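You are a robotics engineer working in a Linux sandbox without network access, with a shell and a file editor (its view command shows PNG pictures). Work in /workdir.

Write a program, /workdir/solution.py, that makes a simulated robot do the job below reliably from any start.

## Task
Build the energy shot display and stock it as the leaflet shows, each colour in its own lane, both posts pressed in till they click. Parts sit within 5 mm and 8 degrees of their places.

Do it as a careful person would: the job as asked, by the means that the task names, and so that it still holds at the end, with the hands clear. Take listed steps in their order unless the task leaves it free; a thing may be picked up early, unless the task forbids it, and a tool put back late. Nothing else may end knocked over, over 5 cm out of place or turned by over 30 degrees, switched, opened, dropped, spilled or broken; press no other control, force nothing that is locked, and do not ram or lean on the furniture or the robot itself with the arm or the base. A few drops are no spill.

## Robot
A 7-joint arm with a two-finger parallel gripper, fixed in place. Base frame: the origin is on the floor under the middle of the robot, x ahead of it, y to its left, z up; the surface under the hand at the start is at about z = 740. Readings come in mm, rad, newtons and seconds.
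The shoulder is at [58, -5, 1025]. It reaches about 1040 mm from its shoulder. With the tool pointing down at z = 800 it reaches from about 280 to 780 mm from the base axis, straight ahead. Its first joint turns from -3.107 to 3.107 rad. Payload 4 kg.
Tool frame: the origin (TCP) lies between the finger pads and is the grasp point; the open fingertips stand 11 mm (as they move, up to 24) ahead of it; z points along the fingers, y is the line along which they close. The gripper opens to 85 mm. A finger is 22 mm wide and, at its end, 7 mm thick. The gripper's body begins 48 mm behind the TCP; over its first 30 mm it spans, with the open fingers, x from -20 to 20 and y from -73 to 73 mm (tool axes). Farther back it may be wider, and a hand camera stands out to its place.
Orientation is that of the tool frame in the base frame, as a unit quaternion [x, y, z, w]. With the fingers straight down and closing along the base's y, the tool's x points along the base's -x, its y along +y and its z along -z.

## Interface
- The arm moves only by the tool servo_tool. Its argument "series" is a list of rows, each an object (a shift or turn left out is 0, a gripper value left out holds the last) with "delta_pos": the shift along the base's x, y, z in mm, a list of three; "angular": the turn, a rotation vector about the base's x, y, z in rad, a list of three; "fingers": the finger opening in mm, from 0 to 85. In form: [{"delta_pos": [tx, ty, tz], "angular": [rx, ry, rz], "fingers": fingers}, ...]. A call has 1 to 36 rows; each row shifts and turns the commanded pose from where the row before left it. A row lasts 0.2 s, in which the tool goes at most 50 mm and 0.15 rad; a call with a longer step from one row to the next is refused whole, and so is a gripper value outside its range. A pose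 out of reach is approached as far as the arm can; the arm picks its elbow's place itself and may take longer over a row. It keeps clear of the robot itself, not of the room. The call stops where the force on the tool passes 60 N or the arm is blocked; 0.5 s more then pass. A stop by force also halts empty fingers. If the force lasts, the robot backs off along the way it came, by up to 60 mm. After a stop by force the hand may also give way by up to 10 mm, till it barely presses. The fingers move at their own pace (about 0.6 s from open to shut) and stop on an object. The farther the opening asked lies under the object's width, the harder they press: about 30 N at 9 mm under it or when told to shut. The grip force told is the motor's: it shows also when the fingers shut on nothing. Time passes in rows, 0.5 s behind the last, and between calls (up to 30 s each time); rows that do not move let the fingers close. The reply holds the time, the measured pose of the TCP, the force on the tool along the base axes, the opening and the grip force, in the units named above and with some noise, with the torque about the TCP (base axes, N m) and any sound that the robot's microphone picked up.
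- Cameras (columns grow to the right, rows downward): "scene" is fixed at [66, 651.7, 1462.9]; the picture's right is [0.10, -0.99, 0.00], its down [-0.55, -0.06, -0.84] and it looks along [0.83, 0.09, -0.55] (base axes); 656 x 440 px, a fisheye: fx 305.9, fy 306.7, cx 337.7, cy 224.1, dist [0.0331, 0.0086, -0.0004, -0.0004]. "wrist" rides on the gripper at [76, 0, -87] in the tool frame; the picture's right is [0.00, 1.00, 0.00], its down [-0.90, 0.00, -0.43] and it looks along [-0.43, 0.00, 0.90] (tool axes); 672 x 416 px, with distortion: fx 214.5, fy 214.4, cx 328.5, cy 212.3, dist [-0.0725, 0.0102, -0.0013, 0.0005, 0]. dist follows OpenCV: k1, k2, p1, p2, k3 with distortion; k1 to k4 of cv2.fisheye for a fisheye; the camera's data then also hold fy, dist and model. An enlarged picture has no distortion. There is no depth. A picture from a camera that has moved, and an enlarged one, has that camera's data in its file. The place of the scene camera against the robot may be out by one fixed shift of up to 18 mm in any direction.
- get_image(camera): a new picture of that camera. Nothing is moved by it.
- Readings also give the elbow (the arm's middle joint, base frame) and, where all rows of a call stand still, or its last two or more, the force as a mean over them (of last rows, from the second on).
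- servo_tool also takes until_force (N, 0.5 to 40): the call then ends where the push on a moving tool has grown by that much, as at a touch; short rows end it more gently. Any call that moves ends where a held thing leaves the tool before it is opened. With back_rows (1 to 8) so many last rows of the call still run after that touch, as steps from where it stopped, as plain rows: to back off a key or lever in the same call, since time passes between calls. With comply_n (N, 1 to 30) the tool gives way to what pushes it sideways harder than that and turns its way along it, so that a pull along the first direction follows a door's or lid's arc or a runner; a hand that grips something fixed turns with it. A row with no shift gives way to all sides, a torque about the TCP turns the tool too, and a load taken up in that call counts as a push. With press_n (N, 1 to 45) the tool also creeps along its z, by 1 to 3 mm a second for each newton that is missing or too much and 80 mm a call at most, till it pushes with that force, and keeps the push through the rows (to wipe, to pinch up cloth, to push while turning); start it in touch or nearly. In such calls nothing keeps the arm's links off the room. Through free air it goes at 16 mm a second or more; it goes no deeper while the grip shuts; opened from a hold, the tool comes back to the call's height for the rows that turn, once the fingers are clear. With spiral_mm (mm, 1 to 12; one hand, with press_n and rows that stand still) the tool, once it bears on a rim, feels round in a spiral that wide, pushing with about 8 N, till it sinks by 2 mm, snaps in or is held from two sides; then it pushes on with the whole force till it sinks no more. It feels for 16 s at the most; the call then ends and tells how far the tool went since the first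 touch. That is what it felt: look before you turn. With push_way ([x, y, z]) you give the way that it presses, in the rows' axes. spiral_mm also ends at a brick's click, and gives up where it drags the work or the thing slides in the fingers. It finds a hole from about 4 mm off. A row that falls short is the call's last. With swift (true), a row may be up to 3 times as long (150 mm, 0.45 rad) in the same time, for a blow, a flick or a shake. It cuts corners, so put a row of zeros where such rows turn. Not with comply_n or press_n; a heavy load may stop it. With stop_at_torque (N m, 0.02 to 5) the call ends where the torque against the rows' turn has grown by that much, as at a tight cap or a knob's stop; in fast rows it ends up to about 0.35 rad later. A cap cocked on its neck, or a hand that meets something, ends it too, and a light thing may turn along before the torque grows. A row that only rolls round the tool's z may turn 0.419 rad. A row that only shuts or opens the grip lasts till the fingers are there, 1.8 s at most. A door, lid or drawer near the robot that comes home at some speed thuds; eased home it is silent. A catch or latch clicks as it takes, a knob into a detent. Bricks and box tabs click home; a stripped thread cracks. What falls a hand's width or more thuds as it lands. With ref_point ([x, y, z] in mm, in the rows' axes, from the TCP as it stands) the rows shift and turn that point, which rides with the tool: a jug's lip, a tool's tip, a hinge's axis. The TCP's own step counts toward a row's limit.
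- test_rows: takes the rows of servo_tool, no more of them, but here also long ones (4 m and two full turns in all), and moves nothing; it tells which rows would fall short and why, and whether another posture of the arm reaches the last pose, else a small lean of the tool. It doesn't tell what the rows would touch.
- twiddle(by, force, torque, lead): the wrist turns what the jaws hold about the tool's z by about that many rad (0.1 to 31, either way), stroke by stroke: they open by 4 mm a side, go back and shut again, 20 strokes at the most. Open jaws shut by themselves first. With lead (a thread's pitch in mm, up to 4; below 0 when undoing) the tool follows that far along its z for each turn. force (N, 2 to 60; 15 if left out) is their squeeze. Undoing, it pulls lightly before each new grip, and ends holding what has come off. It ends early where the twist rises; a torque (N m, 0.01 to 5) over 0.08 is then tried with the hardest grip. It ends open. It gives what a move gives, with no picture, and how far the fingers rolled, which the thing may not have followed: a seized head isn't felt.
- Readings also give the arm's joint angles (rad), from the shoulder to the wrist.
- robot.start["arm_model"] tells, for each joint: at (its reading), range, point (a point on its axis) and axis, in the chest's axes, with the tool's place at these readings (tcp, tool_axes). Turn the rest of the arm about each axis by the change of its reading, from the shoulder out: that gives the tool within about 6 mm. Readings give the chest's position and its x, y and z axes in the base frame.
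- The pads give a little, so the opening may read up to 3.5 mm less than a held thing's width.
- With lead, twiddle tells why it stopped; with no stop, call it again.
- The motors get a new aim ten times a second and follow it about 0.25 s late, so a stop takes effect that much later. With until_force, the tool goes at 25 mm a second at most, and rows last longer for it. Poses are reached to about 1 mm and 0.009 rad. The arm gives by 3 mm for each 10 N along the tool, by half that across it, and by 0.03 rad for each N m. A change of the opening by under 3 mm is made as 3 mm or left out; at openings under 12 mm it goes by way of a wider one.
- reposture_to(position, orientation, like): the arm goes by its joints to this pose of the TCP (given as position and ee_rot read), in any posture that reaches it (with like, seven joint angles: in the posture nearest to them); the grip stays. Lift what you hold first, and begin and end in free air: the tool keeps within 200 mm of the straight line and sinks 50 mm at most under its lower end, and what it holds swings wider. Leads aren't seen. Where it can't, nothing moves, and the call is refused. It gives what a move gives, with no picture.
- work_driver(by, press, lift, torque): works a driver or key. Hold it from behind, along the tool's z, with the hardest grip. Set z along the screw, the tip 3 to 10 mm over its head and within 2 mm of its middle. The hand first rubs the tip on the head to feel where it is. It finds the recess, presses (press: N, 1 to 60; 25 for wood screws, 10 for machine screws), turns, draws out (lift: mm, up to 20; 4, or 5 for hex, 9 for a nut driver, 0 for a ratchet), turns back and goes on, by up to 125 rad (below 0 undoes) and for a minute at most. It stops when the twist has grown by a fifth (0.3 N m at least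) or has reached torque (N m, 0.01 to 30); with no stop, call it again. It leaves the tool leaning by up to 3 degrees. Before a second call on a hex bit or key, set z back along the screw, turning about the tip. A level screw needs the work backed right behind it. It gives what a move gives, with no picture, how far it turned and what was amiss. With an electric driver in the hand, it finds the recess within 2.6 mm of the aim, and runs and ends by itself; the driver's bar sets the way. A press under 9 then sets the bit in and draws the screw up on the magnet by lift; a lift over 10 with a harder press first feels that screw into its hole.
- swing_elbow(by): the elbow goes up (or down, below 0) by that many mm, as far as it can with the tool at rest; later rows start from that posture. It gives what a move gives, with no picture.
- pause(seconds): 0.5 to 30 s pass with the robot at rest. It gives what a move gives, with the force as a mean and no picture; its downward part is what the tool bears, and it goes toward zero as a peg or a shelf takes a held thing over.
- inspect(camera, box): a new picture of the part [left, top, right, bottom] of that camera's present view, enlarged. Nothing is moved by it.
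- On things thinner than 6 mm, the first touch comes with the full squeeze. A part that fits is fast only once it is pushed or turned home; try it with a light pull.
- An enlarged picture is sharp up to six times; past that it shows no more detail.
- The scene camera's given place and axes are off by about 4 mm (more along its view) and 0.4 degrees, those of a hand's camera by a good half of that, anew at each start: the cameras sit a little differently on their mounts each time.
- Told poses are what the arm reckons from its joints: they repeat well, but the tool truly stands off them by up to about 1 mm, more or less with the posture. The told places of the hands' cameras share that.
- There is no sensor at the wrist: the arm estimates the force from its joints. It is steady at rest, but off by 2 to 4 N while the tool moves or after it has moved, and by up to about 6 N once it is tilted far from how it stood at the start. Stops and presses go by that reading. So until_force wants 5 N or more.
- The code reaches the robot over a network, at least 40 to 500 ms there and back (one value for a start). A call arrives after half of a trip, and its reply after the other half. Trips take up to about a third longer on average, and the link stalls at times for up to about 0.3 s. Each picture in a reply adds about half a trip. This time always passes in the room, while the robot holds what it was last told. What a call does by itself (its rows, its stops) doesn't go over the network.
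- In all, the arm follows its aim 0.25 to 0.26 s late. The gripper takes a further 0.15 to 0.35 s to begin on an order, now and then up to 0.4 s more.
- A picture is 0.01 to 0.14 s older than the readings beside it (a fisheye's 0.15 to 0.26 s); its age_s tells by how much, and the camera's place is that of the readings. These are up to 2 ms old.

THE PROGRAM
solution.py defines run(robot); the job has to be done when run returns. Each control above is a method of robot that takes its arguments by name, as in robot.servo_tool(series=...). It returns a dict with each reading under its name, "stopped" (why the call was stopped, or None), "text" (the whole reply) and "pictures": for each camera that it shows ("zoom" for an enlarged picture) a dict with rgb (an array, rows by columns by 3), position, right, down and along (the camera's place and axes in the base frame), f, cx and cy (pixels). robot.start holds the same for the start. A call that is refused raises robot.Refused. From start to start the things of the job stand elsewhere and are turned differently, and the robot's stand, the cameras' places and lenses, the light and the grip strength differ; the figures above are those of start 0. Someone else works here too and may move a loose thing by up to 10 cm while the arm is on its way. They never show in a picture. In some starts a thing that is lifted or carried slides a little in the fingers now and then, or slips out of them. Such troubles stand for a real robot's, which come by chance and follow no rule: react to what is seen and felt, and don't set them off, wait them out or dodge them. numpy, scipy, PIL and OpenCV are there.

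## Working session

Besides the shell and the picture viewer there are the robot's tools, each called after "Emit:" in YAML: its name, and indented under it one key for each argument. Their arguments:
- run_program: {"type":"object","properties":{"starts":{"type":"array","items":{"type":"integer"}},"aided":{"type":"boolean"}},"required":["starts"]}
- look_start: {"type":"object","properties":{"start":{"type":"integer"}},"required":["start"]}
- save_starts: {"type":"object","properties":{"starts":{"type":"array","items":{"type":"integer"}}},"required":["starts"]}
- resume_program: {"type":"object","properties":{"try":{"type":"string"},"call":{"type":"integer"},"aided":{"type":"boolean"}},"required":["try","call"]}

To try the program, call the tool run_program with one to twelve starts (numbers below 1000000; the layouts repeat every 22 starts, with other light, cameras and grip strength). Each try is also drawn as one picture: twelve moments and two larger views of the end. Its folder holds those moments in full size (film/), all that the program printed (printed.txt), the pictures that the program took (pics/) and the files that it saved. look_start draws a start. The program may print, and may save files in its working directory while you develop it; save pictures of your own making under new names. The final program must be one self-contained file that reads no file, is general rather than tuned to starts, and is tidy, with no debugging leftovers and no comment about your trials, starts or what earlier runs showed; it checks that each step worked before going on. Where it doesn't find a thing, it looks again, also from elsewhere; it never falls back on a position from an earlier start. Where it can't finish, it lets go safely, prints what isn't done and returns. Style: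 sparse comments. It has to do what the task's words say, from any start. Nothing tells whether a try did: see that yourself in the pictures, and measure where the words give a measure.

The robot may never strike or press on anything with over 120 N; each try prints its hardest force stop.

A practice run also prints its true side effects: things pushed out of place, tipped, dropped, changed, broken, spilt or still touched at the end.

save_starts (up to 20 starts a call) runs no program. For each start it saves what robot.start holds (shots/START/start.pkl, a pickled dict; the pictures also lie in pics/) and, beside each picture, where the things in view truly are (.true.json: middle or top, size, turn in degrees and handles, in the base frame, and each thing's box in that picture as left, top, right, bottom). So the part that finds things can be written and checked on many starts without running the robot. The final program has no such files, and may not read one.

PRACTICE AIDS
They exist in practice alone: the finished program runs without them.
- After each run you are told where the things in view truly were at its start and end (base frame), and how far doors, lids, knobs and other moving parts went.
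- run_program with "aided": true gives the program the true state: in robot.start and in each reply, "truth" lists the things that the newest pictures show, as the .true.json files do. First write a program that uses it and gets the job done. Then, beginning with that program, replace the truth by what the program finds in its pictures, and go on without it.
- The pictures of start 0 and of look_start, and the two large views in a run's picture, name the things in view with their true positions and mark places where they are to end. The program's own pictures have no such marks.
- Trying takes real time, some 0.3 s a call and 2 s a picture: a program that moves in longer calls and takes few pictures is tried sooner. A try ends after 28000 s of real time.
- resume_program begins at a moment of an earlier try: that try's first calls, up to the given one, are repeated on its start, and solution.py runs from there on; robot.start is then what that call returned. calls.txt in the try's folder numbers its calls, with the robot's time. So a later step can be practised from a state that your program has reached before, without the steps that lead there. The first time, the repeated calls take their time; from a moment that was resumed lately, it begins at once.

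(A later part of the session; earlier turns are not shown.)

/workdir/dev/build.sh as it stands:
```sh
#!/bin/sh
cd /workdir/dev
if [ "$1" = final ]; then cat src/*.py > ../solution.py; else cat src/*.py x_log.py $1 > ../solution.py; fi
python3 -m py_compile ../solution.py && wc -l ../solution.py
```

```bash
cd /workdir && cat dev/src/d_bench.py dev/src/e_plan.py
```

```text
# ---------------------------------------------------------------- what stands where

# Seen from the foot's bearing: angle, roll and lean of the views over the table.
SURVEY = (((0, 0, 0.2), (0.42, 0, 0.25), (0.42, 1.57, 0.25), (-0.42, 0, 0.25), (-0.42, -1.57, 0.35)),
          ((-0.55, -0.7, 0.3), (-0.2, 0.8, 0.35), (0.2, -0.8, 0.35), (0.7, 0.4, 0.3)))


def inside_by(outline, points):
    """How far the points lie within the convex hull of the outline, seen from above."""
    sides = ConvexHull(outline[:, :2]).equations
    return -(points[:, :2] @ sides[:, :2].T + sides[:, 2]).max(axis=1)


class Bench:
    def __init__(self, arm):
        self.arm, self.table = arm, 740.0
        self.foot = Thing("foot", "black", np.eye(4))
        self.things, self.lanes, self.outline = [self.foot], {}, None

    def clearance(self, points, but=()):
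        """The least distance from the points to the table and to the things on it."""
        room = points[:, 2].min() - self.table
        for thing in self.things:
            near = norm(points - thing.middle, axis=1) < norm(thing.shape.size) / 2 + min(room, 40)
            if thing not in but and near.any():
                room = min(room, thing.distance(points[near]).min())
        return min(room, 40)

    def beyond(self, points):
        """How far the points stand out over the work and the robot's base, where the room is unknown."""
        return -inside_by(np.vstack([self.outline, SHOULDER + ring(280)]), points).min()

    def skyline(self, margin, but):
        """A function that gives, for points, the top of whatever stands within the margin."""
        def cells(points):
            return tuple(np.int32(np.clip(points[..., i] / 4 + 350.5, 0, 699)) for i in (0, 1))

        tops = np.full((700, 700), self.table)
        for thing in self.things:
            if thing is not but:
                np.maximum.at(tops, cells(thing.skin), thing.skin[:, 2])
        tops = cv2.dilate(tops, cv2.getStructuringElement(cv2.MORPH_ELLIPSE, (margin // 4 * 2 + 7,) * 2))
        tops = cv2.erode(tops, np.ones((5, 5)))
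        return lambda points: tops[cells(points)]

    def free_spots(self, but):
        spots = lattice(self.foot.middle, 480, 20, self.table).reshape(-1, 3)
        room = np.min([t.distance(spots + 10 * UP) for t in self.things if t is not but], axis=0)
        room = np.minimum(np.minimum(room, 110), 50 + inside_by(self.outline, spots))
        worth = room - 0.3 * np.maximum(norm((spots - SHOULDER)[:, :2], axis=1) - 580, 0)
        for _ in range(5):
            yield spots[worth.argmax()]
            worth[norm(spots - spots[worth.argmax()], axis=1) < 90] = -np.inf

    def go(self, goal, gap=None, lowest=0.0):
        """Travels high enough for the hand and its load to clear what stands on the way."""
        arm, load = self.arm, self.arm.load
        arm.mend_posture()
        body = hand_skin(round(max(arm.gap, gap or 0)))[::2]
        if load:
            body = np.vstack([body, apply(load.local, load.shape.skin)])
        skyline = self.skyline(18, load)
        arc = arm.arc(goal, self.table + max(lowest, 60 if load else 150))
        way = np.linspace(0, norm(arc[-1][:3, 3] - arc[0][:3, 3]), len(arc))
        lifts = np.zeros(len(arc))
        lifts[[0, -1]] = np.array([arm.aim[2, 3], goal[2, 3]]) - arc[0][2, 3]
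        for _ in range(2):
            bodies = np.array([apply(leaned_into_reach(raised(*pair)), body) for pair in zip(arc, lifts)])
            lifts += np.maximum((skyline(bodies) + 26 - bodies[..., 2]).max(axis=1), 0)
            lifts = np.maximum((lifts - np.abs(way[:, None] - way)).max(axis=1), 0)
        up, down = ([leaned_into_reach(pose) for pose in straight(end, raised(end, arc[0][2, 3] + lift - end[2, 3]))]
                    for end, lift in ((arm.aim, lifts[0]), (goal, lifts[-1])))
        arm.arrive(up, speed=25, rest=0)
        arm.arrive([leaned_into_reach(raised(*pair)) for pair in zip(arc, lifts)] + down[::-1] + [goal],
                   speed=30 if load else 42, gap=gap)

    def view_from(self, point, roll, lean, points=None):
        tool = leaned_into_reach(upright_tool(point, bearing(point) + roll, lean), spare=8)
        self.go(tool, None if self.arm.load else 85, lowest=210)
        return self.arm.look(points)

    def views_round(self, middle, offset, points=None):
        middle = around_base(np.clip(radius_of(middle), 330, 680), bearing(middle), self.table)
        while self.outline is not None and self.beyond(middle[None]) > -65:
            middle += 5 * unit((self.outline.mean(axis=0) - middle) * (1, 1, 0))
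        for roll in (-2.0, 0, 2.0) if self.arm.joints[6] < 0 else (2.0, 0, -2.0):
            yield self.view_from(apply(flat(*middle, bearing(middle) + roll), (offset, 0, 210)), roll, 0.1, points)

    def spot_foot(self, view, half):
        fits = [Fit([view], self.foot, [], on_table(8, 0.06, 10), (6, 3, 1.5), guess)
                for rough in find([view], self.foot, self.table, view.tool[:3, 3], half, [], least=0.2)
                for guess in either_way(self.foot, rough.pose)]
        fits = [fit for fit in fits if fit.support > 0.5]
        if fits:
            self.foot.pose = max(fits, key=lambda fit: fit.support).pose
        return bool(fits)

    def find_foot(self):
        view = self.arm.look()
        for angle in (0.6, 0, 1.2, -0.5, 0.3):
            if self.spot_foot(view, 500):
                middle = self.foot.middle
                view = self.view_from(around_base(min(radius_of(middle), 520), bearing(middle), 1040), 0, 0.2)
                if self.spot_foot(view, 200) and self.calibrate() > 0.8:
                    self.table = self.foot.pose[2, 3]
                    return
            view = self.view_from(around_base(480, angle, 1100), 0, 0.2)
        raise Trouble("the display's foot isn't to be seen")

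    def calibrate(self):
        arm, foot_views, pad_views = self.arm, [], []
        for view in self.views_round(self.foot.middle, -45, self.foot.pose[:3, 3] + ring(120)):
            foot_views.append(view)
            pad_views.append(arm.look(apply(arm.pose, SHAPES["pads"].corners * 1.1)))
            pad_views[-1].free[:] = 1
        agreement = calibrate(arm.mount, self.foot, foot_views, pad_views)
        arm.mount.cast = colour_cast(foot_views, self.foot)
        return agreement

    def survey(self):
        self.find_foot()
        middle, views = self.foot.middle, []
        for stations in SURVEY:
            for angle, roll, lean in stations:
                point = around_base(min(radius_of(middle), 520) - 10, bearing(middle) + angle, self.table + 335)
                views.append(self.view_from(point, roll, lean))
            try:
                return self.take_stock(views)
            except Trouble:
                if stations is SURVEY[-1]:
                    raise

    def add(self, views, kind, colour, count=1, contents=()):
        thing = Thing(kind, colour, np.eye(4))
        parts = [Thing(*content, thing) for content in contents]
        fits = find(views, thing, self.table, self.foot.middle, 640, self.things + parts, count)
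        if len(fits) < count:
            raise Trouble(f"not every {thing} is to be seen")
        thing.pose = fits[0].pose
        self.things += [thing] + parts + [Thing(kind, colour, fit.pose) for fit in fits[1:]]

    def read_leaflet(self, views):
        leaflet, fits = Thing("leaflet", "white", np.eye(4)), []
        bars = matches(views, Thing("bar", "red", np.eye(4)), self.table + PLAN_BAR[2, 3],
                       self.foot.middle, 640, self.things, room=45)
        for (_, bar), turn in product(islice(bars, 4), (0, np.pi)):
            guess = bar @ flat(0, 0, 0, turn) @ inv(PLAN_BAR) @ LEAFLET_REST
            fits.append(Fit(views, leaflet, self.things, (6, 6, 4, 0.02, 0.03, 0.05), (14, 9, 5, 3),
                            guess, guess @ frame(PLAN_RIM.mean(axis=0))))
        fits = [fit for fit in fits if fit.support > 0.6]
        if not fits:
            raise Trouble("the leaflet isn't to be seen")
        leaflet.pose = max(fits, key=lambda fit: fit.support).pose
        self.things.append(leaflet)
        shown = {colour: sum(sample(view.likeness(colour) * view.free, view.project(apply(leaflet.pose, PLAN_LANES)))
                             for view in views).mean(axis=1) for colour in FLAVOURS}
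        order = max(permutations(FLAVOURS), key=lambda order: sum(shown[c][i] for i, c in enumerate(order)))
        self.lanes = dict(zip(order, LANES))

    def take_stock(self, views):
        self.things = [self.foot]
        self.add(views, "rack", "wood", contents=RACK_PARTS)
        self.add(views, "header", "red")
        self.read_leaflet(views)
        for colour in FLAVOURS:
            self.add(views, "bottle", colour, len(WELL_ROWS))
        self.add(views, "stand", "wood", contents=STAND_PARTS)
        corners = np.vstack([thing.corners for thing in self.things])
        self.outline = corners[ConvexHull(corners[:, :2]).vertices]

    def confirm(self, views, thing, leeway, spans=(6, 3, 1.5), pivot=None, least=0.45):
        """Whether the thing is about where it should be; if so, its pose is brought up to date."""
        fit = Fit(views, thing, self.things, leeway, spans, pivot=pivot)
        if fit.support > least:
            thing.pose = fit.pose
        return fit.support > least

    def sightings(self, views, thing, middle):
        """Poses in which the thing shows: standing on the table, or lying anyhow and looked at more closely."""
        if thing.kind in (*HOLDERS, "bottle", "header"):
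            yield from (fit.pose for fit in find(views, thing, self.table, middle, 160, self.things) if fit.support > 0.55)
        if thing.kind not in HOLDERS:
            for fit in find_fallen(views, thing, middle, 150, self.things, self.skyline(0, thing))[:2]:
                seen = Thing(thing.kind, thing.colour, fit.pose)
                if fit.score > (0.38 if inside_by(self.outline, seen.middle[None]) > 10 else 0.55):
                    closer = list(self.views_round(seen.middle, -10, 1.3 * seen.corners - 0.3 * seen.middle))
                    check = any_way_up(closer, thing, self.things, fit.pose, fit.leeway, (9, 6, 3, 1.5))
                    if check.support > max(0.95 - fit.score, 0.35):
                        yield check.pose

    def find_again(self, views, thing, middle):
        if self.confirm(views, thing, on_table(4, 0.03), least=0.62):
            return True
        pose = next(self.sightings(views, thing, middle), None)
        if pose is not None:
            thing.holder, thing.pose = None, pose
        return pose is not None

    def review(self, thing):
        """Finds the thing and its neighbours again: round where it was, then farther afield."""
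        last = thing.middle
        spots = lattice(last, 660, 220, self.table).reshape(-1, 3)
        for spot in sorted(spots[inside_by(self.outline, spots) > -100], key=lambda spot: norm(spot - last)):
            views = list(self.views_round(spot, 20))
            for other in self.things:
                loose = other.holder is None and other is not thing and other.kind != "leaflet"
                if loose and other.distance(spot[None]) < 110:
                    self.find_again(views, other, other.middle)
            if self.find_again(views, thing, spot):
                return
        raise Trouble(f"the {thing} isn't to be found")


# ---------------------------------------------------------------- choosing grips

# From the part's top. Along the part, height, yaw, width, opening to take it, opening to let go, cost.
TOP_GRIPS = {
    "panel": [(x, 72, 0, 5, 24, 16, cost) for x, cost in ((28, 0), (0, 0.4), (-28, 0.6), (55, 1.2), (-55, 1.5))],
    "divider": [(x, 50, 0, 5, 24, 16, cost) for x, cost in ((0, 0), (25, 0.3), (-25, 0.6))],
    "header": [(x, 38, 0, 22, 42, 36, cost) for x, cost in ((35, 0), (0, 1), (-35, 2))],
    "tag": [(0, 45, np.pi / 2, 56, 72, 63, 0)],
    "bottle": [(0, 66, 0, 34, 50, 41, 0), (0, 75, 0, 34, 50, 41, 0.5), (0, 101, 0, 26, 40, 33, 2)],
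    "post": [(0, 106, 0, 16, 36, 30, 0), (0, 128, 0, 16, 36, 30, 1.5)],
}
# From the side of a part that lies. Places (along, height), yaws, width, opening, reach past the middle.
SIDE_GRIPS = {
    "panel": ([(0, 41), (35, 41), (-35, 41)], (0, np.pi), 82, 85, 2),
    "divider": ([(0, 28), (30, 28), (-30, 28)], (0, np.pi), 56, 66, 2),
    "header": ([(0, 25), (40, 25), (-40, 25)], (0, np.pi), 50, 64, 9),
    "tag": ([(0, 27)], (np.pi / 2, -np.pi / 2), 56, 66, 2),
    "bottle": ([(0, 45), (0, 25)], (np.pi / 2, -np.pi / 2), 34, 48, 14),
    "post": ([(0, 75), (0, 105), (0, 45)], (np.pi / 2, -np.pi / 2), 16, 30, 7),
}
LEANS = np.arange(-8, 9) / 10
RESTS = {"upright": [(0, 0, 0)], "on end": [(0, np.pi / 2, 0), (0, -np.pi / 2, 0)], "lying": [(-np.pi / 2, 0, 0)]}
TRIES = {"upright": 3, "on end": 40, "lying": 40}

Grip = namedtuple("Grip", "tool width opening release approach cost")
Plan = namedtuple("Plan", "cost grip start goal")


@lru_cache(maxsize=None)
def grips_of(kind, from_side):
    shape, grips = SHAPES[kind], []
    for (x, z, yaw, *gaps, cost), lean in product(TOP_GRIPS[kind], LEANS):
        grips.append(Grip(upright_tool((x, 0, z), yaw, lean), *gaps, shape.size[2] - z + 45, cost + 3 * abs(lean)))
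    places, yaws, width, opening, bite = SIDE_GRIPS[kind]
    for (x, z), yaw, lean in product(places, yaws, LEANS) if from_side else ():
        tips = upright_tool((0, 0, 5 + 6 * abs(np.sin(lean)) - bite), yaw, lean)
        tool = frame((x, 0, z), (np.pi / 2, 0, 0)) @ backed_off(tips, fingertip(width) - 5)
        grips.append(Grip(tool, width, opening, opening, 55, 3 if (x, z) == places[0] else 5))
    grips = [grip for grip in grips if min(box.distance(apply(inv(grip.tool), shape.skin)).min()
                                           for box in hand_boxes(grip.opening)) > 1]
    return sorted(grips, key=lambda grip: grip.cost)


def twins(kind, pose):
    """The poses in which the part looks just the same."""
    count = 24 if kind in ROUND else 2
    return [pose @ flat(0, 0, 0, 2 * np.pi * i / count) for i in range(count)]


def table_places(bench, part, way):
    rests = [frame(turn=turn) @ frame(-part.shape.middle) for turn in RESTS[way]]
    return [flat(*spot, yaw) @ raised(rest, -apply(rest, part.shape.corners)[:, 2].min())
            for spot in bench.free_spots(part) for rest in rests for yaw in np.arange(12) * np.pi / 6]


def reach_cost(tool):
    spare = min(reach_left(tool), reach_left(raised(tool, 35)))
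    roll, tilt = abs(to_polar(tool)[3]) / np.pi, np.arccos(np.clip(-tool[2, 2], -1, 1))
    if spare < 0 or tilt > 1.1:
        return np.inf
    return max(25 - spare, 0) / 15 + 0.3 * roll + roll ** 6 + 12 * max(tilt - 0.8, 0)


def room_cost(bench, part, tool, gaps, least=1.5):
    hand = apply(tool, hand_skin(*gaps))
    room, beyond = bench.clearance(hand, but=[part]), bench.beyond(hand)
    if room < least or beyond > 110:
        return np.inf
    return np.interp(room, (-2, 1.5, 5, 9, 25), (14, 2.6, 1, 0.27, 0)) + max(beyond - 60, 0) ** 2 / 800


def sight_cost(bench, part, goal, tool):
    """How much of the part's lower end is hidden just before it goes in."""
    above = raised(goal, 30)
    eye = (raised(tool, 30) @ bench.arm.mount.told)[:3, 3]
    outline = apply(above, part.shape.edges(apply(inv(above), eye))[0])
    low = outline[outline[:, 2] < outline[:, 2].min() + 20]
    return 2 * np.any([t.hides(eye, low, 2) for t in bench.things if t is not part], axis=0).mean()


def standing_cost(bench, part, goal):
    room = bench.clearance(apply(raised(goal, 18), part.shape.skin), but=[part])
    return np.inf if room < 8 else max(18 - room, 0) / 4


def putting_cost(bench, part, grip, to_table, goal, tool):
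    return (room_cost(bench, part, tool, (grip.width, grip.release))
            + (standing_cost(bench, part, goal) if to_table else sight_cost(bench, part, goal, tool)))


def cheapest(poses, grip, limit, further_cost):
    best = (limit, None)
    poses = [pose for pose in poses if (pose @ grip.tool)[2, 2] < -0.4]
    for cost, pose in sorted(((reach_cost(pose @ grip.tool), pose) for pose in poses), key=lambda pair: pair[0]):
        if cost < best[0]:
            best = min(best, (cost + further_cost(pose, pose @ grip.tool), pose), key=lambda pair: pair[0])
    return best


def planner(bench, part, pose, to_table=False):
    """A function that finds the grip to take the part from this pose to one of some goals, if there is one."""
    @lru_cache(maxsize=None)
    def taking(index):
        gaps = grips[index].width, grips[index].opening
        return cheapest(twins(part.kind, pose), grips[index], np.inf,
                        lambda _, tool: room_cost(bench, part, tool, gaps, -2 if to_table else 1.5))

    def best_plan(goals):
        best = Plan(np.inf, None, None, None)
        for index, grip in enumerate(grips):
            if grip.cost < best.cost and grip.cost + taking(index)[0] < best.cost:
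                cost, start = taking(index)
                putting, goal = cheapest(goals, grip, best.cost - grip.cost - cost,
                                         partial(putting_cost, bench, part, grip, to_table))
                if goal is not None:
                    best = Plan(grip.cost + cost + putting, grip, start, goal)
        return best

    grips = grips_of(part.kind, to_table)
    return best_plan


def route(bench, part, pose, seats, ways):
    """Plans that take the part to a seat, resting it on the table in each of the ways first; none if that fails."""
    best_plan = planner(bench, part, pose, to_table=bool(ways))
    if not ways:
        return [plan for plan in [best_plan(seats)] if plan.grip]
    plans = sorted((best_plan([place]) for place in table_places(bench, part, ways[0])), key=lambda plan: plan.cost)
    routes = ([plan] + route(bench, part, plan.goal, seats, ways[1:]) for plan in plans[:TRIES[ways[0]]] if plan.grip)
    return min(islice((plans for plans in routes if len(plans) > 1), 3), default=[],
               key=lambda plans: sum(plan.cost for plan in plans))
```

```bash
cd /workdir && cat dev/src/f_job.py dev/x_drop.py dev/x_log.py
```

```text
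# ---------------------------------------------------------------- seating a part

SEAT_DEPTH = {"panel": 22, "divider": 22, "tag": 22, "bottle": 22, "post": 22, "header": 16}
NUDGES = np.vstack([np.zeros((2, 3)), ring(1.2, count=4), ring(2.2, count=8)[1::2], ring(2.6, count=2)])


class Seating:
    """Brings the part in the hand home into its seat, given in the foot's frame."""

    def __init__(self, bench, seat):
        self.bench, self.arm, self.foot, self.part = bench, bench.arm, bench.foot, bench.arm.load
        self.depth = SEAT_DEPTH[self.part.kind]
        self.seat = seat

    @property
    def mouth(self):
        return raised(self.foot.pose @ self.seat, self.depth)

    @property
    def height(self):
        return self.part.pose[2, 3] - self.mouth[2, 3]

    @property
    def clicked(self):
        return self.part.kind == "post" and any(word in self.arm.sounds for word in ("snap", "click"))

    def tool(self, height, offset=np.eye(4)):
        return raised(self.mouth, height) @ offset @ inv(self.part.local)

    def approach(self):
        high = max(self.bench.table + 115 - self.mouth[2, 3], 35)
        self.bench.go(leaned_into_reach(self.tool(high)))
        fit = Fit([self.arm.look()], self.foot, self.bench.things, on_table(3, 0.02), (4, 2, 1))
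        if fit.count > 250 and fit.support > 0.5:
            self.foot.pose = fit.pose
        elif fit.count > 250 or fit.support < 0.25:
            self.bench.review(self.foot)
            self.bench.go(leaned_into_reach(self.tool(high)))
        self.arm.move(self.tool(25), speed=5, until_force=12)

    def aim(self, doubt):
        """Sees the seat and the part in one picture, so that the camera's errors cancel."""
        view = self.arm.look(np.vstack([self.part.corners, apply(self.mouth, ring(40))]))
        if self.part.kind != "header":
            self.bench.confirm([view], self.foot, on_table(1, 0.004), (2, 1, 0.6), self.mouth)
        across = self.arm.pose[:3, 1]
        pivot = flat(*self.arm.pose[:3, 3], heading(across) + np.pi / 2)
        self.bench.confirm([view], self.part, (doubt, 0.3, 0, 0, 0.015, 0), (2 * doubt, 1.5, 0.6), pivot)

    def touch(self):
        """Sets the part down beside its seat, which levels it in the fingers and tells how far it hangs."""
        beside = flat(11, 0) if self.part.kind == "header" else flat(0, 6)
        self.arm.move(self.tool(self.height, beside), speed=5, rest=0)
        force = 15 if self.part.kind in LONG else 7
        if not self.arm.follow(straight(self.arm.aim, self.tool(-16, beside)), speed=2, until_force=force):
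            raise Trouble("there is nothing to be felt beside its seat")
        offset = inv(self.mouth) @ self.part.pose
        self.part.pose = self.mouth @ flat(*offset[:2, 3], 0, heading(offset[:, 0]))
        self.arm.move(self.tool(6, beside), speed=5, rest=0)
        self.arm.move(self.tool(14), speed=5)

    def way_in(self, nudge):
        """A long plate goes in with one corner first, which then slides to the slot's end."""
        stages = [self.tool(10, nudge), self.tool(-self.depth - 8, nudge)]
        if self.part.kind in ("panel", "divider"):
            half = self.part.shape.size[0] / 2

            def tipped(side, height, shift):
                tilt = turned_about(flat(side * shift, 0), (side * half, 0, 0), (0, side * 4 / half, 0))
                return self.tool(height, nudge @ tilt)

            first = max((-1, 1), key=lambda side: reach_left(tipped(side, 0, 0)))
            stages[:1] = [tipped(first, *stage) for stage in ((8, -2.5), (-3, -2.5), (-5, 1.5), (-10, 1.2))]
            stages.insert(-1, self.tool(-12, nudge))
        return [self.tool(self.height - 1, nudge)] + [p for a, b in zip(stages, stages[1:]) for p in straight(a, b)]

    def lower(self, nudge):
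        """Whether the part went all the way down; a mere brush on the way is pushed past."""
        path = self.way_in(nudge)
        for _ in range(4):
            before = self.arm.pose[2, 3]
            stopped = self.arm.follow([pose for pose in path if pose[2, 3] < before - 0.5], speed=2, until_force=8)
            if self.height < 3 - self.depth or self.clicked:
                return True
            if not stopped or before - self.arm.pose[2, 3] < 0.7 or self.height > 2:
                break
        return False

    def press(self):
        for force in (16, 26, 36, 45, 45, 45):
            if not self.clicked:
                self.arm.servo([{}] * 6, press_n=force, push_way=[0, 0, -1])
        return self.clicked

    def run(self):
        kind = self.part.kind
        self.approach()
        self.arm.sounds = ""
        for attempt, nudge in enumerate(NUDGES * (1.6 if kind == "header" else 1)):
            if attempt or kind in LONG:
                self.touch()
            self.aim(2.5 if attempt or kind in LONG else 1)
            if self.lower(frame(nudge)) and (kind != "post" or self.press()):
                return
            self.arm.move(raised(self.arm.aim, self.depth + 8), speed=6, rest=0)
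        raise Trouble("it doesn't go in")


# ---------------------------------------------------------------- the job

# Where the foot and the rack can be pulled by: the web between two wells, and a divider. Tool, width, opening.
HANDLES = {"foot": (upright_tool((40, DIVIDER_ROW, FOOT_TOP + 5), np.pi / 2), 51.5, 68),
           "rack": (upright_tool((25, 10.2, 55), np.pi / 2), 5, 24)}

Step = namedtuple("Step", "kind colour seat")


class Job:
    def __init__(self, robot):
        self.arm = Arm(robot)
        self.bench = Bench(self.arm)
        self.steps, self.grip = None, None

    def leaflet_steps(self):
        lanes, floor = self.bench.lanes.items(), FOOT_TOP - SEAT_DEPTH["post"]
        return ([Step("panel", "yellow", flat(0, PANEL_ROW, floor))]
                + [Step("divider", "white", flat(x, DIVIDER_ROW, floor, np.pi / 2)) for x in DIVIDER_SLOTS]
                + [Step("bottle", colour, flat(x, y, floor)) for y in WELL_ROWS for colour, x in lanes]
                + [Step("tag", colour, flat(x, TAG_ROW, floor)) for colour, x in lanes]
                + [Step("post", "grey", flat(x, POST_ROW, floor)) for x in POST_HOLES]
                + [Step("header", "red", flat(0, POST_ROW, floor + SHAPES["post"].size[2] - SEAT_DEPTH["header"]))])

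    def parts_for(self, step):
        parts = [t for t in self.bench.things if (t.kind, t.colour) == step[:2] and t.holder is not self.bench.foot]
        return sorted(parts, key=lambda part: radius_of(part.middle))

    def plans_for(self, part, step, ways=()):
        return route(self.bench, part, part.pose, twins(part.kind, self.bench.foot.pose @ step.seat), ways)

    def close_on(self, tool, width):
        """Goes in gently; the fingertips may come to rest a little short, on what the part lies on."""
        arm = self.arm
        if arm.follow([leaned_into_reach(pose) for pose in straight(arm.aim, tool)], speed=5, until_force=10):
            arm.move(raised(arm.aim, 1), speed=2)
        if norm(arm.pose[:3, 3] - tool[:3, 3]) > 6 or norm(turn_between(arm.pose, tool)) > 0.05:
            raise Trouble("the fingers don't get round it")
        arm.grip(max(width - 10, 0))
        if not (arm.gripping and -4.5 < arm.gap - width < 2.5):
            raise Trouble("the fingers didn't get it")

    def pull_needed(self, holder):
        """The least shift of the foot or the rack that brings the long parts and their seats into reach."""
        bench, home = self.bench, holder.pose

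        def lacking(shift):
            holder.pose = frame(shift + 4 * unit((holder.middle - SHOULDER) * (1, 1, 0))) @ home
            count = sum(not self.plans_for(self.parts_for(step)[-1], step) for step in self.steps if step.kind in LONG)
            holder.pose = home
            return count

        riders = [t for t in bench.things if holder in (t, t.holder)]
        shifts = [apply(flat(0, 0, 0, bearing(holder.middle) + angle), (-length, 0, 0))
                  for length, angle in product((22, 42, 80, 140) if lacking(0) else (), (0, -0.6, 0.6))]
        return min([np.zeros(3)] + [s for s in shifts if bench.clearance(holder.skin + s + 5 * UP, riders) > 4],
                   key=lacking)

    def pull(self, holder, shift):
        arm, (handle, width, opening) = self.arm, HANDLES[holder.kind]
        handle = min(twins(holder.kind, handle), key=lambda tool: reach_cost(holder.pose @ tool))
        self.bench.go(leaned_into_reach(raised(holder.pose @ handle, 50)), opening)
        if self.bench.confirm([arm.look()], holder, on_table(4, 0.02)):
            self.close_on(holder.pose @ handle, width)
            arm.move(frame(shift) @ arm.aim, speed=4)
            holder.pose = frame(shift) @ holder.pose

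    def bring_into_reach(self, holder):
        for _ in range(4):
            shift = self.pull_needed(holder)
            if not shift.any():
                return
            goal = holder.middle + shift
            try:
                self.pull(holder, shift)
            except Trouble as trouble:
                print(f"{holder}: {trouble}; looking again")
            self.arm.grip(HANDLES[holder.kind][2])
            self.bench.review(holder)
            if norm(holder.middle - goal) < 5:
                return

    def take(self, part, plan):
        arm, bench, grip = self.arm, self.bench, plan.grip
        part.pose, self.grip = plan.start, grip
        bench.go(leaned_into_reach(backed_off(part.pose @ grip.tool, grip.approach)), grip.opening)
        views = [arm.look()]
        held = part.holder and bench.confirm(views, part.holder, on_table(4, 0.02))
        if not (bench.confirm(views, part, on_table(0.5, 0.01) if held else on_table(4, 0.03)) or held):
            raise Trouble("it isn't where it was")
        arm.move(backed_off(part.pose @ grip.tool, grip.approach - 12))
        self.close_on(part.pose @ grip.tool, grip.width)
        part.hand_to(arm)
        part.local, arm.load = frame((part.local @ grip.tool)[:3, 3] * (1, 0, 1)) @ inv(grip.tool), part
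        arm.move(raised(arm.aim, 30), speed=6, rest=0)

    def let_go(self):
        self.arm.grip(self.grip.release)
        self.arm.move(backed_off(self.arm.aim, 30), speed=10, rest=0)

    def set_down(self, goal):
        arm, part = self.arm, self.arm.load
        self.bench.go(leaned_into_reach(raised(goal @ inv(part.local), 32)))
        self.bench.confirm([arm.look(part.corners)], part, (2, 0.3, 2, 0.03, 0.06, 0), (8, 4, 2, 1), arm.pose, 0.35)
        tool = goal @ inv(part.local)
        arm.follow(straight(arm.aim, raised(tool, 12)) + [raised(tool, -10)], speed=2, until_force=6)
        arm.unload(None)
        part.pose = goal
        self.let_go()

    def put_aside(self):
        """Stands the part in the hand on a free spot of the table."""
        bench, part = self.bench, self.arm.load
        goals = [pose for way in RESTS for pose in table_places(bench, part, way)]
        _, goal = cheapest(goals, self.grip, np.inf, partial(putting_cost, bench, part, self.grip, True))
        if goal is None:
            raise Trouble("there is no room to put it down")
        self.set_down(goal)

    def next_move(self, parts, step, direct):
        """A part and a plan that seats it or, failing that, leaves it handier on the table."""
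        rising = [("upright",)] + [("on end",), ("on end", "upright")] * (step.kind in LONG)
        laid = [("lying", *ways) for ways in rising[-2:]]
        for ways, part in product([()] + (rising + laid if direct else laid + rising), parts):
            plans = self.plans_for(part, step, ways)
            if plans:
                return part, plans[0], not ways
        raise Trouble("no grip gets at it")

    def fill(self, step):
        parts, taken = self.parts_for(step), True
        for _ in range(14):
            part, plan, to_seat = self.next_move(parts, step, direct=taken)
            parts, taken = [part], to_seat
            try:
                self.take(part, plan)
                taken = True
                if not to_seat:
                    self.set_down(plan.goal)
                    continue
                seat = inv(self.bench.foot.pose) @ plan.goal
                Seating(self.bench, seat).run()
            except Trouble as trouble:
                print(f"{part}: {trouble}; looking again")
                if self.arm.load:
                    self.put_aside()
                else:
                    self.arm.grip(plan.grip.opening)
                self.bench.review(part)
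            else:
                self.arm.unload(self.bench.foot)
                part.local = seat
                return self.let_go()
        raise Trouble("too many attempts failed")

    def work(self):
        self.bench.survey()
        self.steps = self.leaflet_steps()
        for holder in self.bench.things:
            if holder.kind in HANDLES:
                self.bring_into_reach(holder)
        while self.steps:
            if self.steps[0].kind == "header":
                self.bench.review(self.bench.foot)
            self.fill(self.steps[0])
            del self.steps[0]

    def withdraw(self):
        if self.arm.load:
            self.put_aside()
        angle = bearing(self.arm.pose[:3, 3])
        self.bench.go(upright_tool(around_base(400, angle, self.bench.table + 320), angle), 85)


def run(robot):
    job = Job(robot)
    try:
        job.work()
        print("The display is built and stocked.")
    except (Trouble, robot.Refused) as trouble:
        left = ", ".join(f"{step.colour} {step.kind}" for step in job.steps or ()) or "the whole display"
        print(f"Not done: {left} ({trouble})")
    try:
        job.withdraw()
    except (Trouble, robot.Refused) as trouble:
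        print(f"The hand couldn't withdraw: {trouble}")


_P = {'panel': 0.8, 'divider': 0.3, 'bottle': 0.35, 'tag': 0.4, 'post': 0.7, 'header': 1.0}
_D = {}
_fill0, _servo0, _review0, _again0 = Job.fill, Arm.servo, Bench.review, Bench.find_again


def _fill(self, step):
    if 'rng' not in _D:
        _D['rng'] = np.random.default_rng(int(1000 * abs(self.arm.robot.start['pictures']['wrist']['cx'])) + _SEED)
    r = _D['rng']
    _D['left'] = int(r.integers(4, 24)) if r.random() < _P[step.kind] else None
    _D['job'], _D['takes'] = self, 0
    try:
        _fill0(self, step)
    except Trouble as t:
        print('   GAVE UP looking', t)
        if self.arm.load:
            raise
        if _D['part'] in self.bench.things:
            _D['part'].hand_to(self.bench.foot)


def _servo(self, rows, **o):
    if self.load and _D.get('left') is not None and not o:
        if _D['left'] < len(rows):
            k, _D['left'] = _D['left'], None
            rows = [dict(r) for r in rows[:k + 2]] + [{}, {}]
            rows[max(k - 1, 0)]['fingers'] = min(self.gap + 12, 85)
            print('   DROP c%d' % len(_LOG))
    
        else:
            _D['left'] -= len(rows)
    return _servo0(self, rows[:36], **o)


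def _review(self, thing):
    _D['n'], _D['thing'] = 0, thing
    return _review0(self, thing)


def _again(self, views, thing, middle):
    ok = _again0(self, views, thing, middle)
    _D['n'] += thing is _D['thing']
    if not ok and _D['n'] >= 5:
        raise Trouble('five spots searched')
    return ok


_take0 = Job.take


def _take(self, part, plan):
    _D['part'] = part
    _D['takes'] += 1
    return _take0(self, part, plan)


_next0 = Job.next_move


def _next(self, parts, step, direct):
    _D['part'] = parts[0]
    if _D['takes'] >= 7:
        raise Trouble('seven takes')
    return _next0(self, parts, step, direct)


Job.fill, Arm.servo, Bench.review, Bench.find_again, Job.take, Job.next_move = _fill, _servo, _review, _again, _take, _next
_SEED = 1


import pickle as _pk, traceback as _tb, time as _tm
np.set_printoptions(precision=2, suppress=True, linewidth=200)
_LOG = []


class _Rec:
    def __init__(self, robot):
        self._r, self.start, self.Refused = robot, robot.start, robot.Refused
        self._keep('start', {}, robot.start)

    def _keep(self, name, kw, r):
        q = dict(r)
        q['pictures'] = {k: dict(p, rgb=None) for k, p in r.get('pictures', {}).items()}
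        _LOG.append((name, kw, q))
        if name not in ('start', 'get_image', 'inspect'):
            extra = {k: v for k, v in r.items() if k not in ('stopped', 'text', 'clock', 'position', 'ee_rot', 'force', 'moment', 'finger_gap', 'finger_force', 'joint angles', 'elbow', 'chest position', 'chest axes', 'pictures', 'truth', 'mean force', 'stops so far') and not k.lstrip().startswith(("joints allow", "stopped in", "the tool went"))}
            print('      c%d %.0fs' % (len(_LOG) - 1, r['clock']), name[:5], len(kw.get('series', ())), {k: v for k, v in kw.items() if k != 'series'} or '', r.get('position'), 'F', r.get('force'), 'g', r.get('finger_gap'), r.get('finger_force'), (r['stopped'] or '').split(';')[0].replace('the force on the tool changed by as much as was asked', 'FORCE'), extra or '')

    def __getattr__(self, name):
        def call(**kw):
            r = getattr(self._r, name)(**kw)
            self._keep(name, kw, r)
            return r
        return call


_fit_init, _run, _FITS, _LAST = Fit.__init__, run, [], []


def _fit(self, views, thing, *a, **k):
    _fit_init(self, views, thing, *a, **k)
    _LAST[:] = [self]
    if len(views) <= 3:
        _FITS.append(self if _KEEP else None)
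        print('      f%d c%d' % (len(_FITS) - 1, len(_LOG) - 1), thing, 'n', self.count, 'sup %.2f' % self.support, self.change[:3], np.degrees(self.change[3:]), 'sd', self.spread[:3])


Fit.__init__, _KEEP = _fit, False


def _trace(cls, name, before=None, after=None):
    old = getattr(cls, name)

    def new(self, *a, **k):
        if before:
            print(before(self, *a, **k))
        r = old(self, *a, **k)
        if after:
            print(after(self, r, *a, **k))
        return r
    setattr(cls, name, new)


_off = lambda s: (inv(s.mouth) @ s.part.pose)[:3, 3].round(1)
_trace(Job, 'fill', lambda s, st: '## c%d %s %s' % (len(_LOG), st.colour, st.kind))
_trace(Job, 'set_down', lambda s, g: '   SETDOWN c%d %s' % (len(_LOG), g[2].round(1)))
_trace(Seating, 'lower', None, lambda s, r, n: '   down %s' % _off(s))
_trace(Seating, 'press', None, lambda s, r: '   press %s' % r)
_trace(Seating, 'touch', lambda s: setattr(s, '_l', s.part.local) or '', lambda s, r: '   touch %.1f' % (s.part.pose - s.arm.pose @ s._l)[2, 3])
_trace(Bench, 'review', lambda s, t: '   REVIEW c%d %s' % (len(_LOG), t), lambda s, r, t: '   at %s %s' % (t.middle.round(), t.pose[2, :3]))
_trace(Bench, 'confirm', None, lambda s, r, v, t, *a, **k: '   %s %.2f%s' % (t.kind[:2], _LAST[0].support, '' if norm(_LAST[0].change[:3]) < 1.2 else ' d%.1f' % norm(_LAST[0].change[:3])))
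_fallen, _CASES = find_fallen, []


def find_fallen(views, thing, middle, half, others, ground):
    fits = _fallen(views, thing, middle, half, others, ground)
    print('   FALLEN%d' % len(_CASES), thing, ' '.join('%.2f/%.2f' % (f.score, f.support) for f in fits[:3]))
    m = views[0].mount
    _CASES.append(dict(calls=[(v.call, v.gap) for v in views], mount=(m.told, m.error, m.cast), thing=(thing.kind, thing.colour, thing.pose), middle=middle,
                       others=[(t.kind, t.colour, t.pose) for t in others if t is not thing], found=fits[0].pose))
    return fits


_look = Arm.look


def _newlook(self, *a, **k):
    v = _look(self, *a, **k)
    v.call = len(_LOG) - 1
    return v


Arm.look = _newlook


def run(robot):
    try:
        _run(_Rec(robot))
    except Exception:
        _tb.print_exc()
        print(_tb.format_exc())
    if not _KEEP:
        _pk.dump(_LOG, open('log.pkl', 'wb'))
        _pk.dump(_CASES, open('fallen.pkl', 'wb'))
        print('cpu', round(_tm.process_time()), 'clock', _LOG[-1][2].get('clock'))
        print(' ' * 2500 + '.')
```

```bash
cd /workdir/dev && cat t_stock.py t_plan.py t_replan.py; (timeout 570 python3 t_stock.py > /tmp/stock.txt 2>&1 &) ; timeout 560 python3 t_plan.py > /tmp/plan.txt 2>&1; tail -50 /tmp/plan.txt
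```

```text
import os; os.environ['OMP_NUM_THREADS']=os.environ['OPENBLAS_NUM_THREADS']='1'
from lib import *
import io,contextlib,multiprocessing as mp
cv2.setNumThreads(1)
def one(s):
    foot,W,C,T=csurvey(s); t=time.time()
    b=Bench(None)
    d=pickle.load(open(f'/workdir/shots/{s-22}/start.pkl','rb'))
    TT=frame(d['position'],Rotation.from_quat(d['ee_rot']).as_rotvec())
    q=b.spot_foot(View(d['pictures']['wrist'],Mount(inv(TT)@told_pose(d['pictures']['wrist'])),85),500); e=norm(b.foot.pose[:3,3]-foot.pose[:3,3]); t1=time.time()-t
    b.foot=foot; b.table=foot.pose[2,3]; o=io.StringIO()
    with contextlib.redirect_stdout(o):
        try: b.take_stock(W)
        except Trouble as x: print(x)
    print(s,round(q,2),round(e),''.join(c[0] for c in b.lanes),len(b.things),' '.join(o.getvalue().replace('np.float64','').replace('(','').replace(')','').replace(',','').replace('0.','.').split()),round(time.time()-t),flush=True)
    return s,[(t.kind,t.colour,t.pose) for t in b.things]
pickle.dump(dict(mp.Pool(2).map(one,range(22,42),1)),open('things.pkl','wb'))
import os; os.environ['OMP_NUM_THREADS']=os.environ['OPENBLAS_NUM_THREADS']='1'
from lib import *
import multiprocessing as mp
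def one(s):
    b=bench_of(s); t=time.time(); j=Job.__new__(Job); j.bench=b; j.arm=b.arm; j.steps=j.leaflet_steps(); line=''
    b.go=lambda *a,**k:0; j.close_on=lambda tool,w:print(s,'pull reach',reach_left(tool)); b.arm.move=b.arm.grip=lambda *a,**k:0; b.review=lambda h:0
    for h in b.things:
        if h.kind in HANDLES:
            p=h.middle; h.pose=frame(j.pull_needed(h))@h.pose
            if norm(h.middle-p)>1: line+=' PULL %s %s'%(h.kind,(h.middle-p)[:2].round())
    for st in j.steps:
        for p in j.parts_for(st):
            plan=(j.plans_for(p,st)+[Plan(0,None,0,0)])[0]
            if plan.grip: break
        line+=' %s'%st.kind[0]+('%.1f%s'%(plan.cost,'' if abs(plan.grip.tool[2,2])>0.999 else '/%d'%round(10*np.arcsin(plan.grip.tool[2,0]))) if plan.grip else 'XXX')
        p.holder=b.foot; p.local=st.seat
    print(s,round(radius_of(b.foot.middle)),line.replace('0.','.'),round(time.time()-t),flush=True)
mp.Pool(2).map(one,range(22,42),1)
"""chain of moves for each saved fallen case"""
from t_fallen import *
def chain(a):
    c,V,b,th,T=case(*a); f='/tmp/pose_%s_%d.pkl'%a
    if not os.path.exists(f):
        g=find_fallen(V,th,c['middle'],150,b.things,b.skyline(0,th))[0]; pickle.dump((g.pose,g.score),open(f,'wb'))
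    th.pose,sc=pickle.load(open(f,'rb'))
    if sc<0.48: return ''
    b.things=[t for t in b.things if t is th or t.kind in ('leaflet',)+HOLDERS or t.corners[:,2].min()<b.table+32]
    j=Job.__new__(Job); j.bench=b; j.arm=b.arm; out='%s#%d %s'%(a[0][1:],a[1],th.kind[:3]); t0=time.time()
    free=[s for s in j.leaflet_steps() if s[:2]==(th.kind,th.colour) and all(t is th or norm(t.pose[:3,3]-(b.foot.pose@s.seat)[:3,3])>5 for t in b.things[1:])]
    for i in range(5):
        try: _,plan,seat=j.next_move([th],free[0],True)
        except Trouble: return out+' NONE(%d)'%(time.time()-t0)
        out+=' %s%.0f'%('S' if seat else 'ELU'[np.abs(plan.goal[2,:3]).argmax()],plan.cost)
        if seat: break
        th.pose=plan.goal
    return out+'(%d)'%(time.time()-t0)
if __name__=='__main__':
    C=allcases(sys.argv[1])
    for a in sys.argv:
        if a.startswith('only='): C=[c for c in C if '%s#%d'%(c[0][1:],c[1]) in a[5:].split(',')]
    print('; '.join(filter(None,mp.Pool(2).map(chain,C,1))))
22 464  p.5/1 d.6 d.6 d.6 d1.2 b.2 b.2 b.2 b1.4 b1.8/1 b1.4 b1.4 b1.3 b1.3 t1.1 t1.5 t1.8 p.2 p.2 h.3 31
23 623  p2.0/-5 d.5 d.6 d1.6/2 d2.3/4 b.2 b.2 b.5/1 b1.4 b1.6 b2.0/2 b1.4 b1.6 b2.6/3 t.6 t1.8/1 t3.3/1 p.2 p.2 h.3 37
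24 479  p1.0/-1 d.5 d.5 d.5 d.5 b.2 b.2 b.2 b1.4 b1.8/1 b1.5 b2.1/3 b1.3 b2.1/2 t1.5 t2.0 t1.7 p.2 p.2 h.4 28
25 487  p.7/-1 d.5 d.5 d.5 d.5 b.2 b.2 b.2 b1.9/1 b1.8/1 b1.4 b1.9/2 b1.6/1 b1.4 t1.7 t1.9 t1.7 p.2 p.2 h.3 30
26 518  p2.2/-6 d.5 d.5 d.8 d1.5/2 b.2 b.2 b.2 b1.4 b1.8/1 b1.3 b1.4 b2.2/3 b1.4 t1.2 t1.7 t2.1 p.2 p.2 h.3 35
27 454  p1.2/-3 d.7 d.7 d.7 d1.2/1 b.1 b.1 b.1 b1.4 b1.6 b1.4 b1.4 b1.3 b1.7/2 t.7 t1.0 t1.0 p.1 p.1 h.7 31
29 448  p.2 d.5 d.5 d.6 d.6 b.6/-1 b.2 b.2 b1.3 b1.5 b1.3 b2.4/3 b2.0/2 b1.3 t.6 t.9 t.9 p.2 p.2 h.6 25
28 587  p.1 d.7 d.7 d.7 d2.0 b.0 b.2 b.0 b1.4 b2.0/1 b1.4 b1.4 b1.6/1 b1.3 t.7 t1.0 t1.0 p.2 p.7/2 h2.3/6 28
31 517  p1.4/-3 d.6 d.6 d.8 d1.7/2 b.3 b.2 b.2 b1.4 b1.8/1 b1.9 b1.3 b1.6/2 b1.6/2 t1.3 t1.8 t2.1 p.2 p.2 h.4 35
30 528  p2.8/-8 d.5 d.5 d1.0/1 d1.9/3 b.2 b.2 b.2 b1.4 b1.8/1 b1.4 b2.6/4 b2.1/3 b1.4 t1.4 t1.9 t2.1 p.2 p.2 h.4 36
33 439  p.3 d.5 d.5 d.5 d.5 b.2 b.2 b.2 b1.4 b1.9/1 b1.4 b1.4 b1.7/2 b1.7/1 t1.8 t1.7 t1.5 p.2 p.2 h.3 29
32 527  p1.1/-2 d.5 d.5 d.5 d1.1/1 b.2 b.3 b.2 b1.5 b1.8/1 b1.4 b3.4/5 b1.4 b2.6/4 t1.5 t2.1 t2.0 p.2 p.2 h.4 39
34 494  PULL rack [ -3. -22.] p3.4/-5 d.5 d.5 d.5 d.5 b.2 b.2 b.2 b1.4 b1.8/1 b1.8/1 b1.3 b1.3 b2.4/3 t1.2 t1.6 t2.0 p.2 p.2 h.4 37
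35 471  p.6 d.7 d.7 d.7 d1.5/1 b.1 b.2 b.3 b1.3 b1.7 b1.4 b1.3 b2.3/3 b1.3 t.7 t1.0 t1.0 p.1 p.2 h.2 37
36 542  p4.3/5 d.6 d.6 d.6 d1.1 b.1 b.1 b.1 b1.4 b1.8/1 b1.4 b1.7/2 b1.8/2 b1.3 t.8 t1.0 t1.1 p.2 p.4/1 h.3 37
37 444  p.1 d.6 d.7 d.7 d.7 b.1 b.0 b.1 b1.3 b1.8 b1.4 b1.4 b2.2/3 b2.8/4 t.7 t1.0 t1.0 p.2 p.1 h1.0/-2 33
39 620  p1.9/6 d.6 d.6 d1.0 d3.4/5 b.3 b.1 b.4/1 b1.3 b2.0/2 b2.0/2 b1.4 b2.3/3 b1.3 t.8 t1.1 t1.1 p.2 p1.0/3 h.8 38
38 613  PULL foot [-24. -34.] PULL rack [ -1. -22.] p5.1/5 d.6 d.8 d1.6/2 d3.9/4 b.1 b.1 b.3 b1.3 b1.8 b1.9/1 b1.4 b3.2/5 b1.4 t.7 t1.0 t1.1 p.2 p.9/3 h.5/1 79
40 462  p.3 d.5 d.5 d.5 d.5 b.2 b.2 b.3 b1.9/1 b1.8/1 b1.8/1 b2.1/3 b1.8/2 b2.1/3 t1.6 t2.0 t1.7 p.2 p.2 h1.0/-2 38
41 537  p1.6/-4 d.6 d.6 d1.8/2 d2.7/5 b.1 b.1 b.1 b1.3 b1.7 b1.4 b1.7/1 b1.3 b1.8/2 t.7 t1.0 t2.3/-3 p.1 p.2 h.2 25
```

```bash
sleep 120; cat /tmp/stock.txt; pgrep -f t_stock
```

```text
22 1 2 ogp 24  77
23 1 4 ogp 24  78
24 1 2 ogp 24  79
25 1 2 ogp 24  80
26 1 2 ogp 24  85
27 1 1 ogp 24  84
29 1 4 ogp 24  86
28 1 6 ogp 24  87
30 1 5 ogp 24  53
31 1 6 ogp 24  54
32 1 5 ogp 24  39
33 1 2 ogp 24  39
34 1 6 ogp 24  41
35 1 7 ogp 24  42
6320
6323
6325
6327
```

```bash
sleep 100; cat /tmp/stock.txt | tail -6; cd /workdir && dev/build.sh && cat dev/brief.sh dev/drops.sh
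```

```text
34 1 6 ogp 24  41
35 1 7 ogp 24  42
36 1 4 ogp 24  41
37 1 1 ogp 24  41
38 1 3 ogp 24  38
39 1 6 ogp 24  38
1714 ../solution.py
#!/bin/sh
# one line per step; ODD=1 shows only the steps with something unusual
for d in "$@"; do echo "=== $d"; grep -v '^      [cf][0-9]' /workdir/runs/$d/printed.txt | grep . | tr -s ' ' | awk '/^##/{printf "\n"} {printf "%s;", $0} END{print ""}' | sed 's/\[ /[/g; s/ \]/]/g; s/ 0\./ ./g' | awk -v odd=$ODD '!odd || /REVIEW c[0-9]* [^b]|looking|down.*down|Not done|Traceback|built|withdraw| \.[0-4][0-9][; ]/' | cut -c1-${W:-330}; done
#!/bin/sh
# compact story of the steps with trouble
ODD=1 W=5000 /workdir/dev/brief.sh "$@" | grep -E '===|looking|Not done|Trace' | sed -E 's/; looking again//g; s/(yellow|white|orange|green|purple|grey|red|black|wood) (panel|divider|bottle|tag|post|header|foot|rack)(: |; | )/\2 /g; s/ (fo|ra|st) \.[5-9][0-9]( d[0-9.]+)?;//g; s/it slipped out of the fingers/SLIP/g; s/REVIEW/RV/g; s/SETDOWN/SET/g; s/FALLEN/F/g; s/(F[0-9]+ [a-z]+ [0-9./]+) [0-9./]+ [0-9./]+/\1/g; s/([0-9])\. /\1 /g; s/it isn.t where it was/GONE/g' | cut -c1-${W:-700}
```

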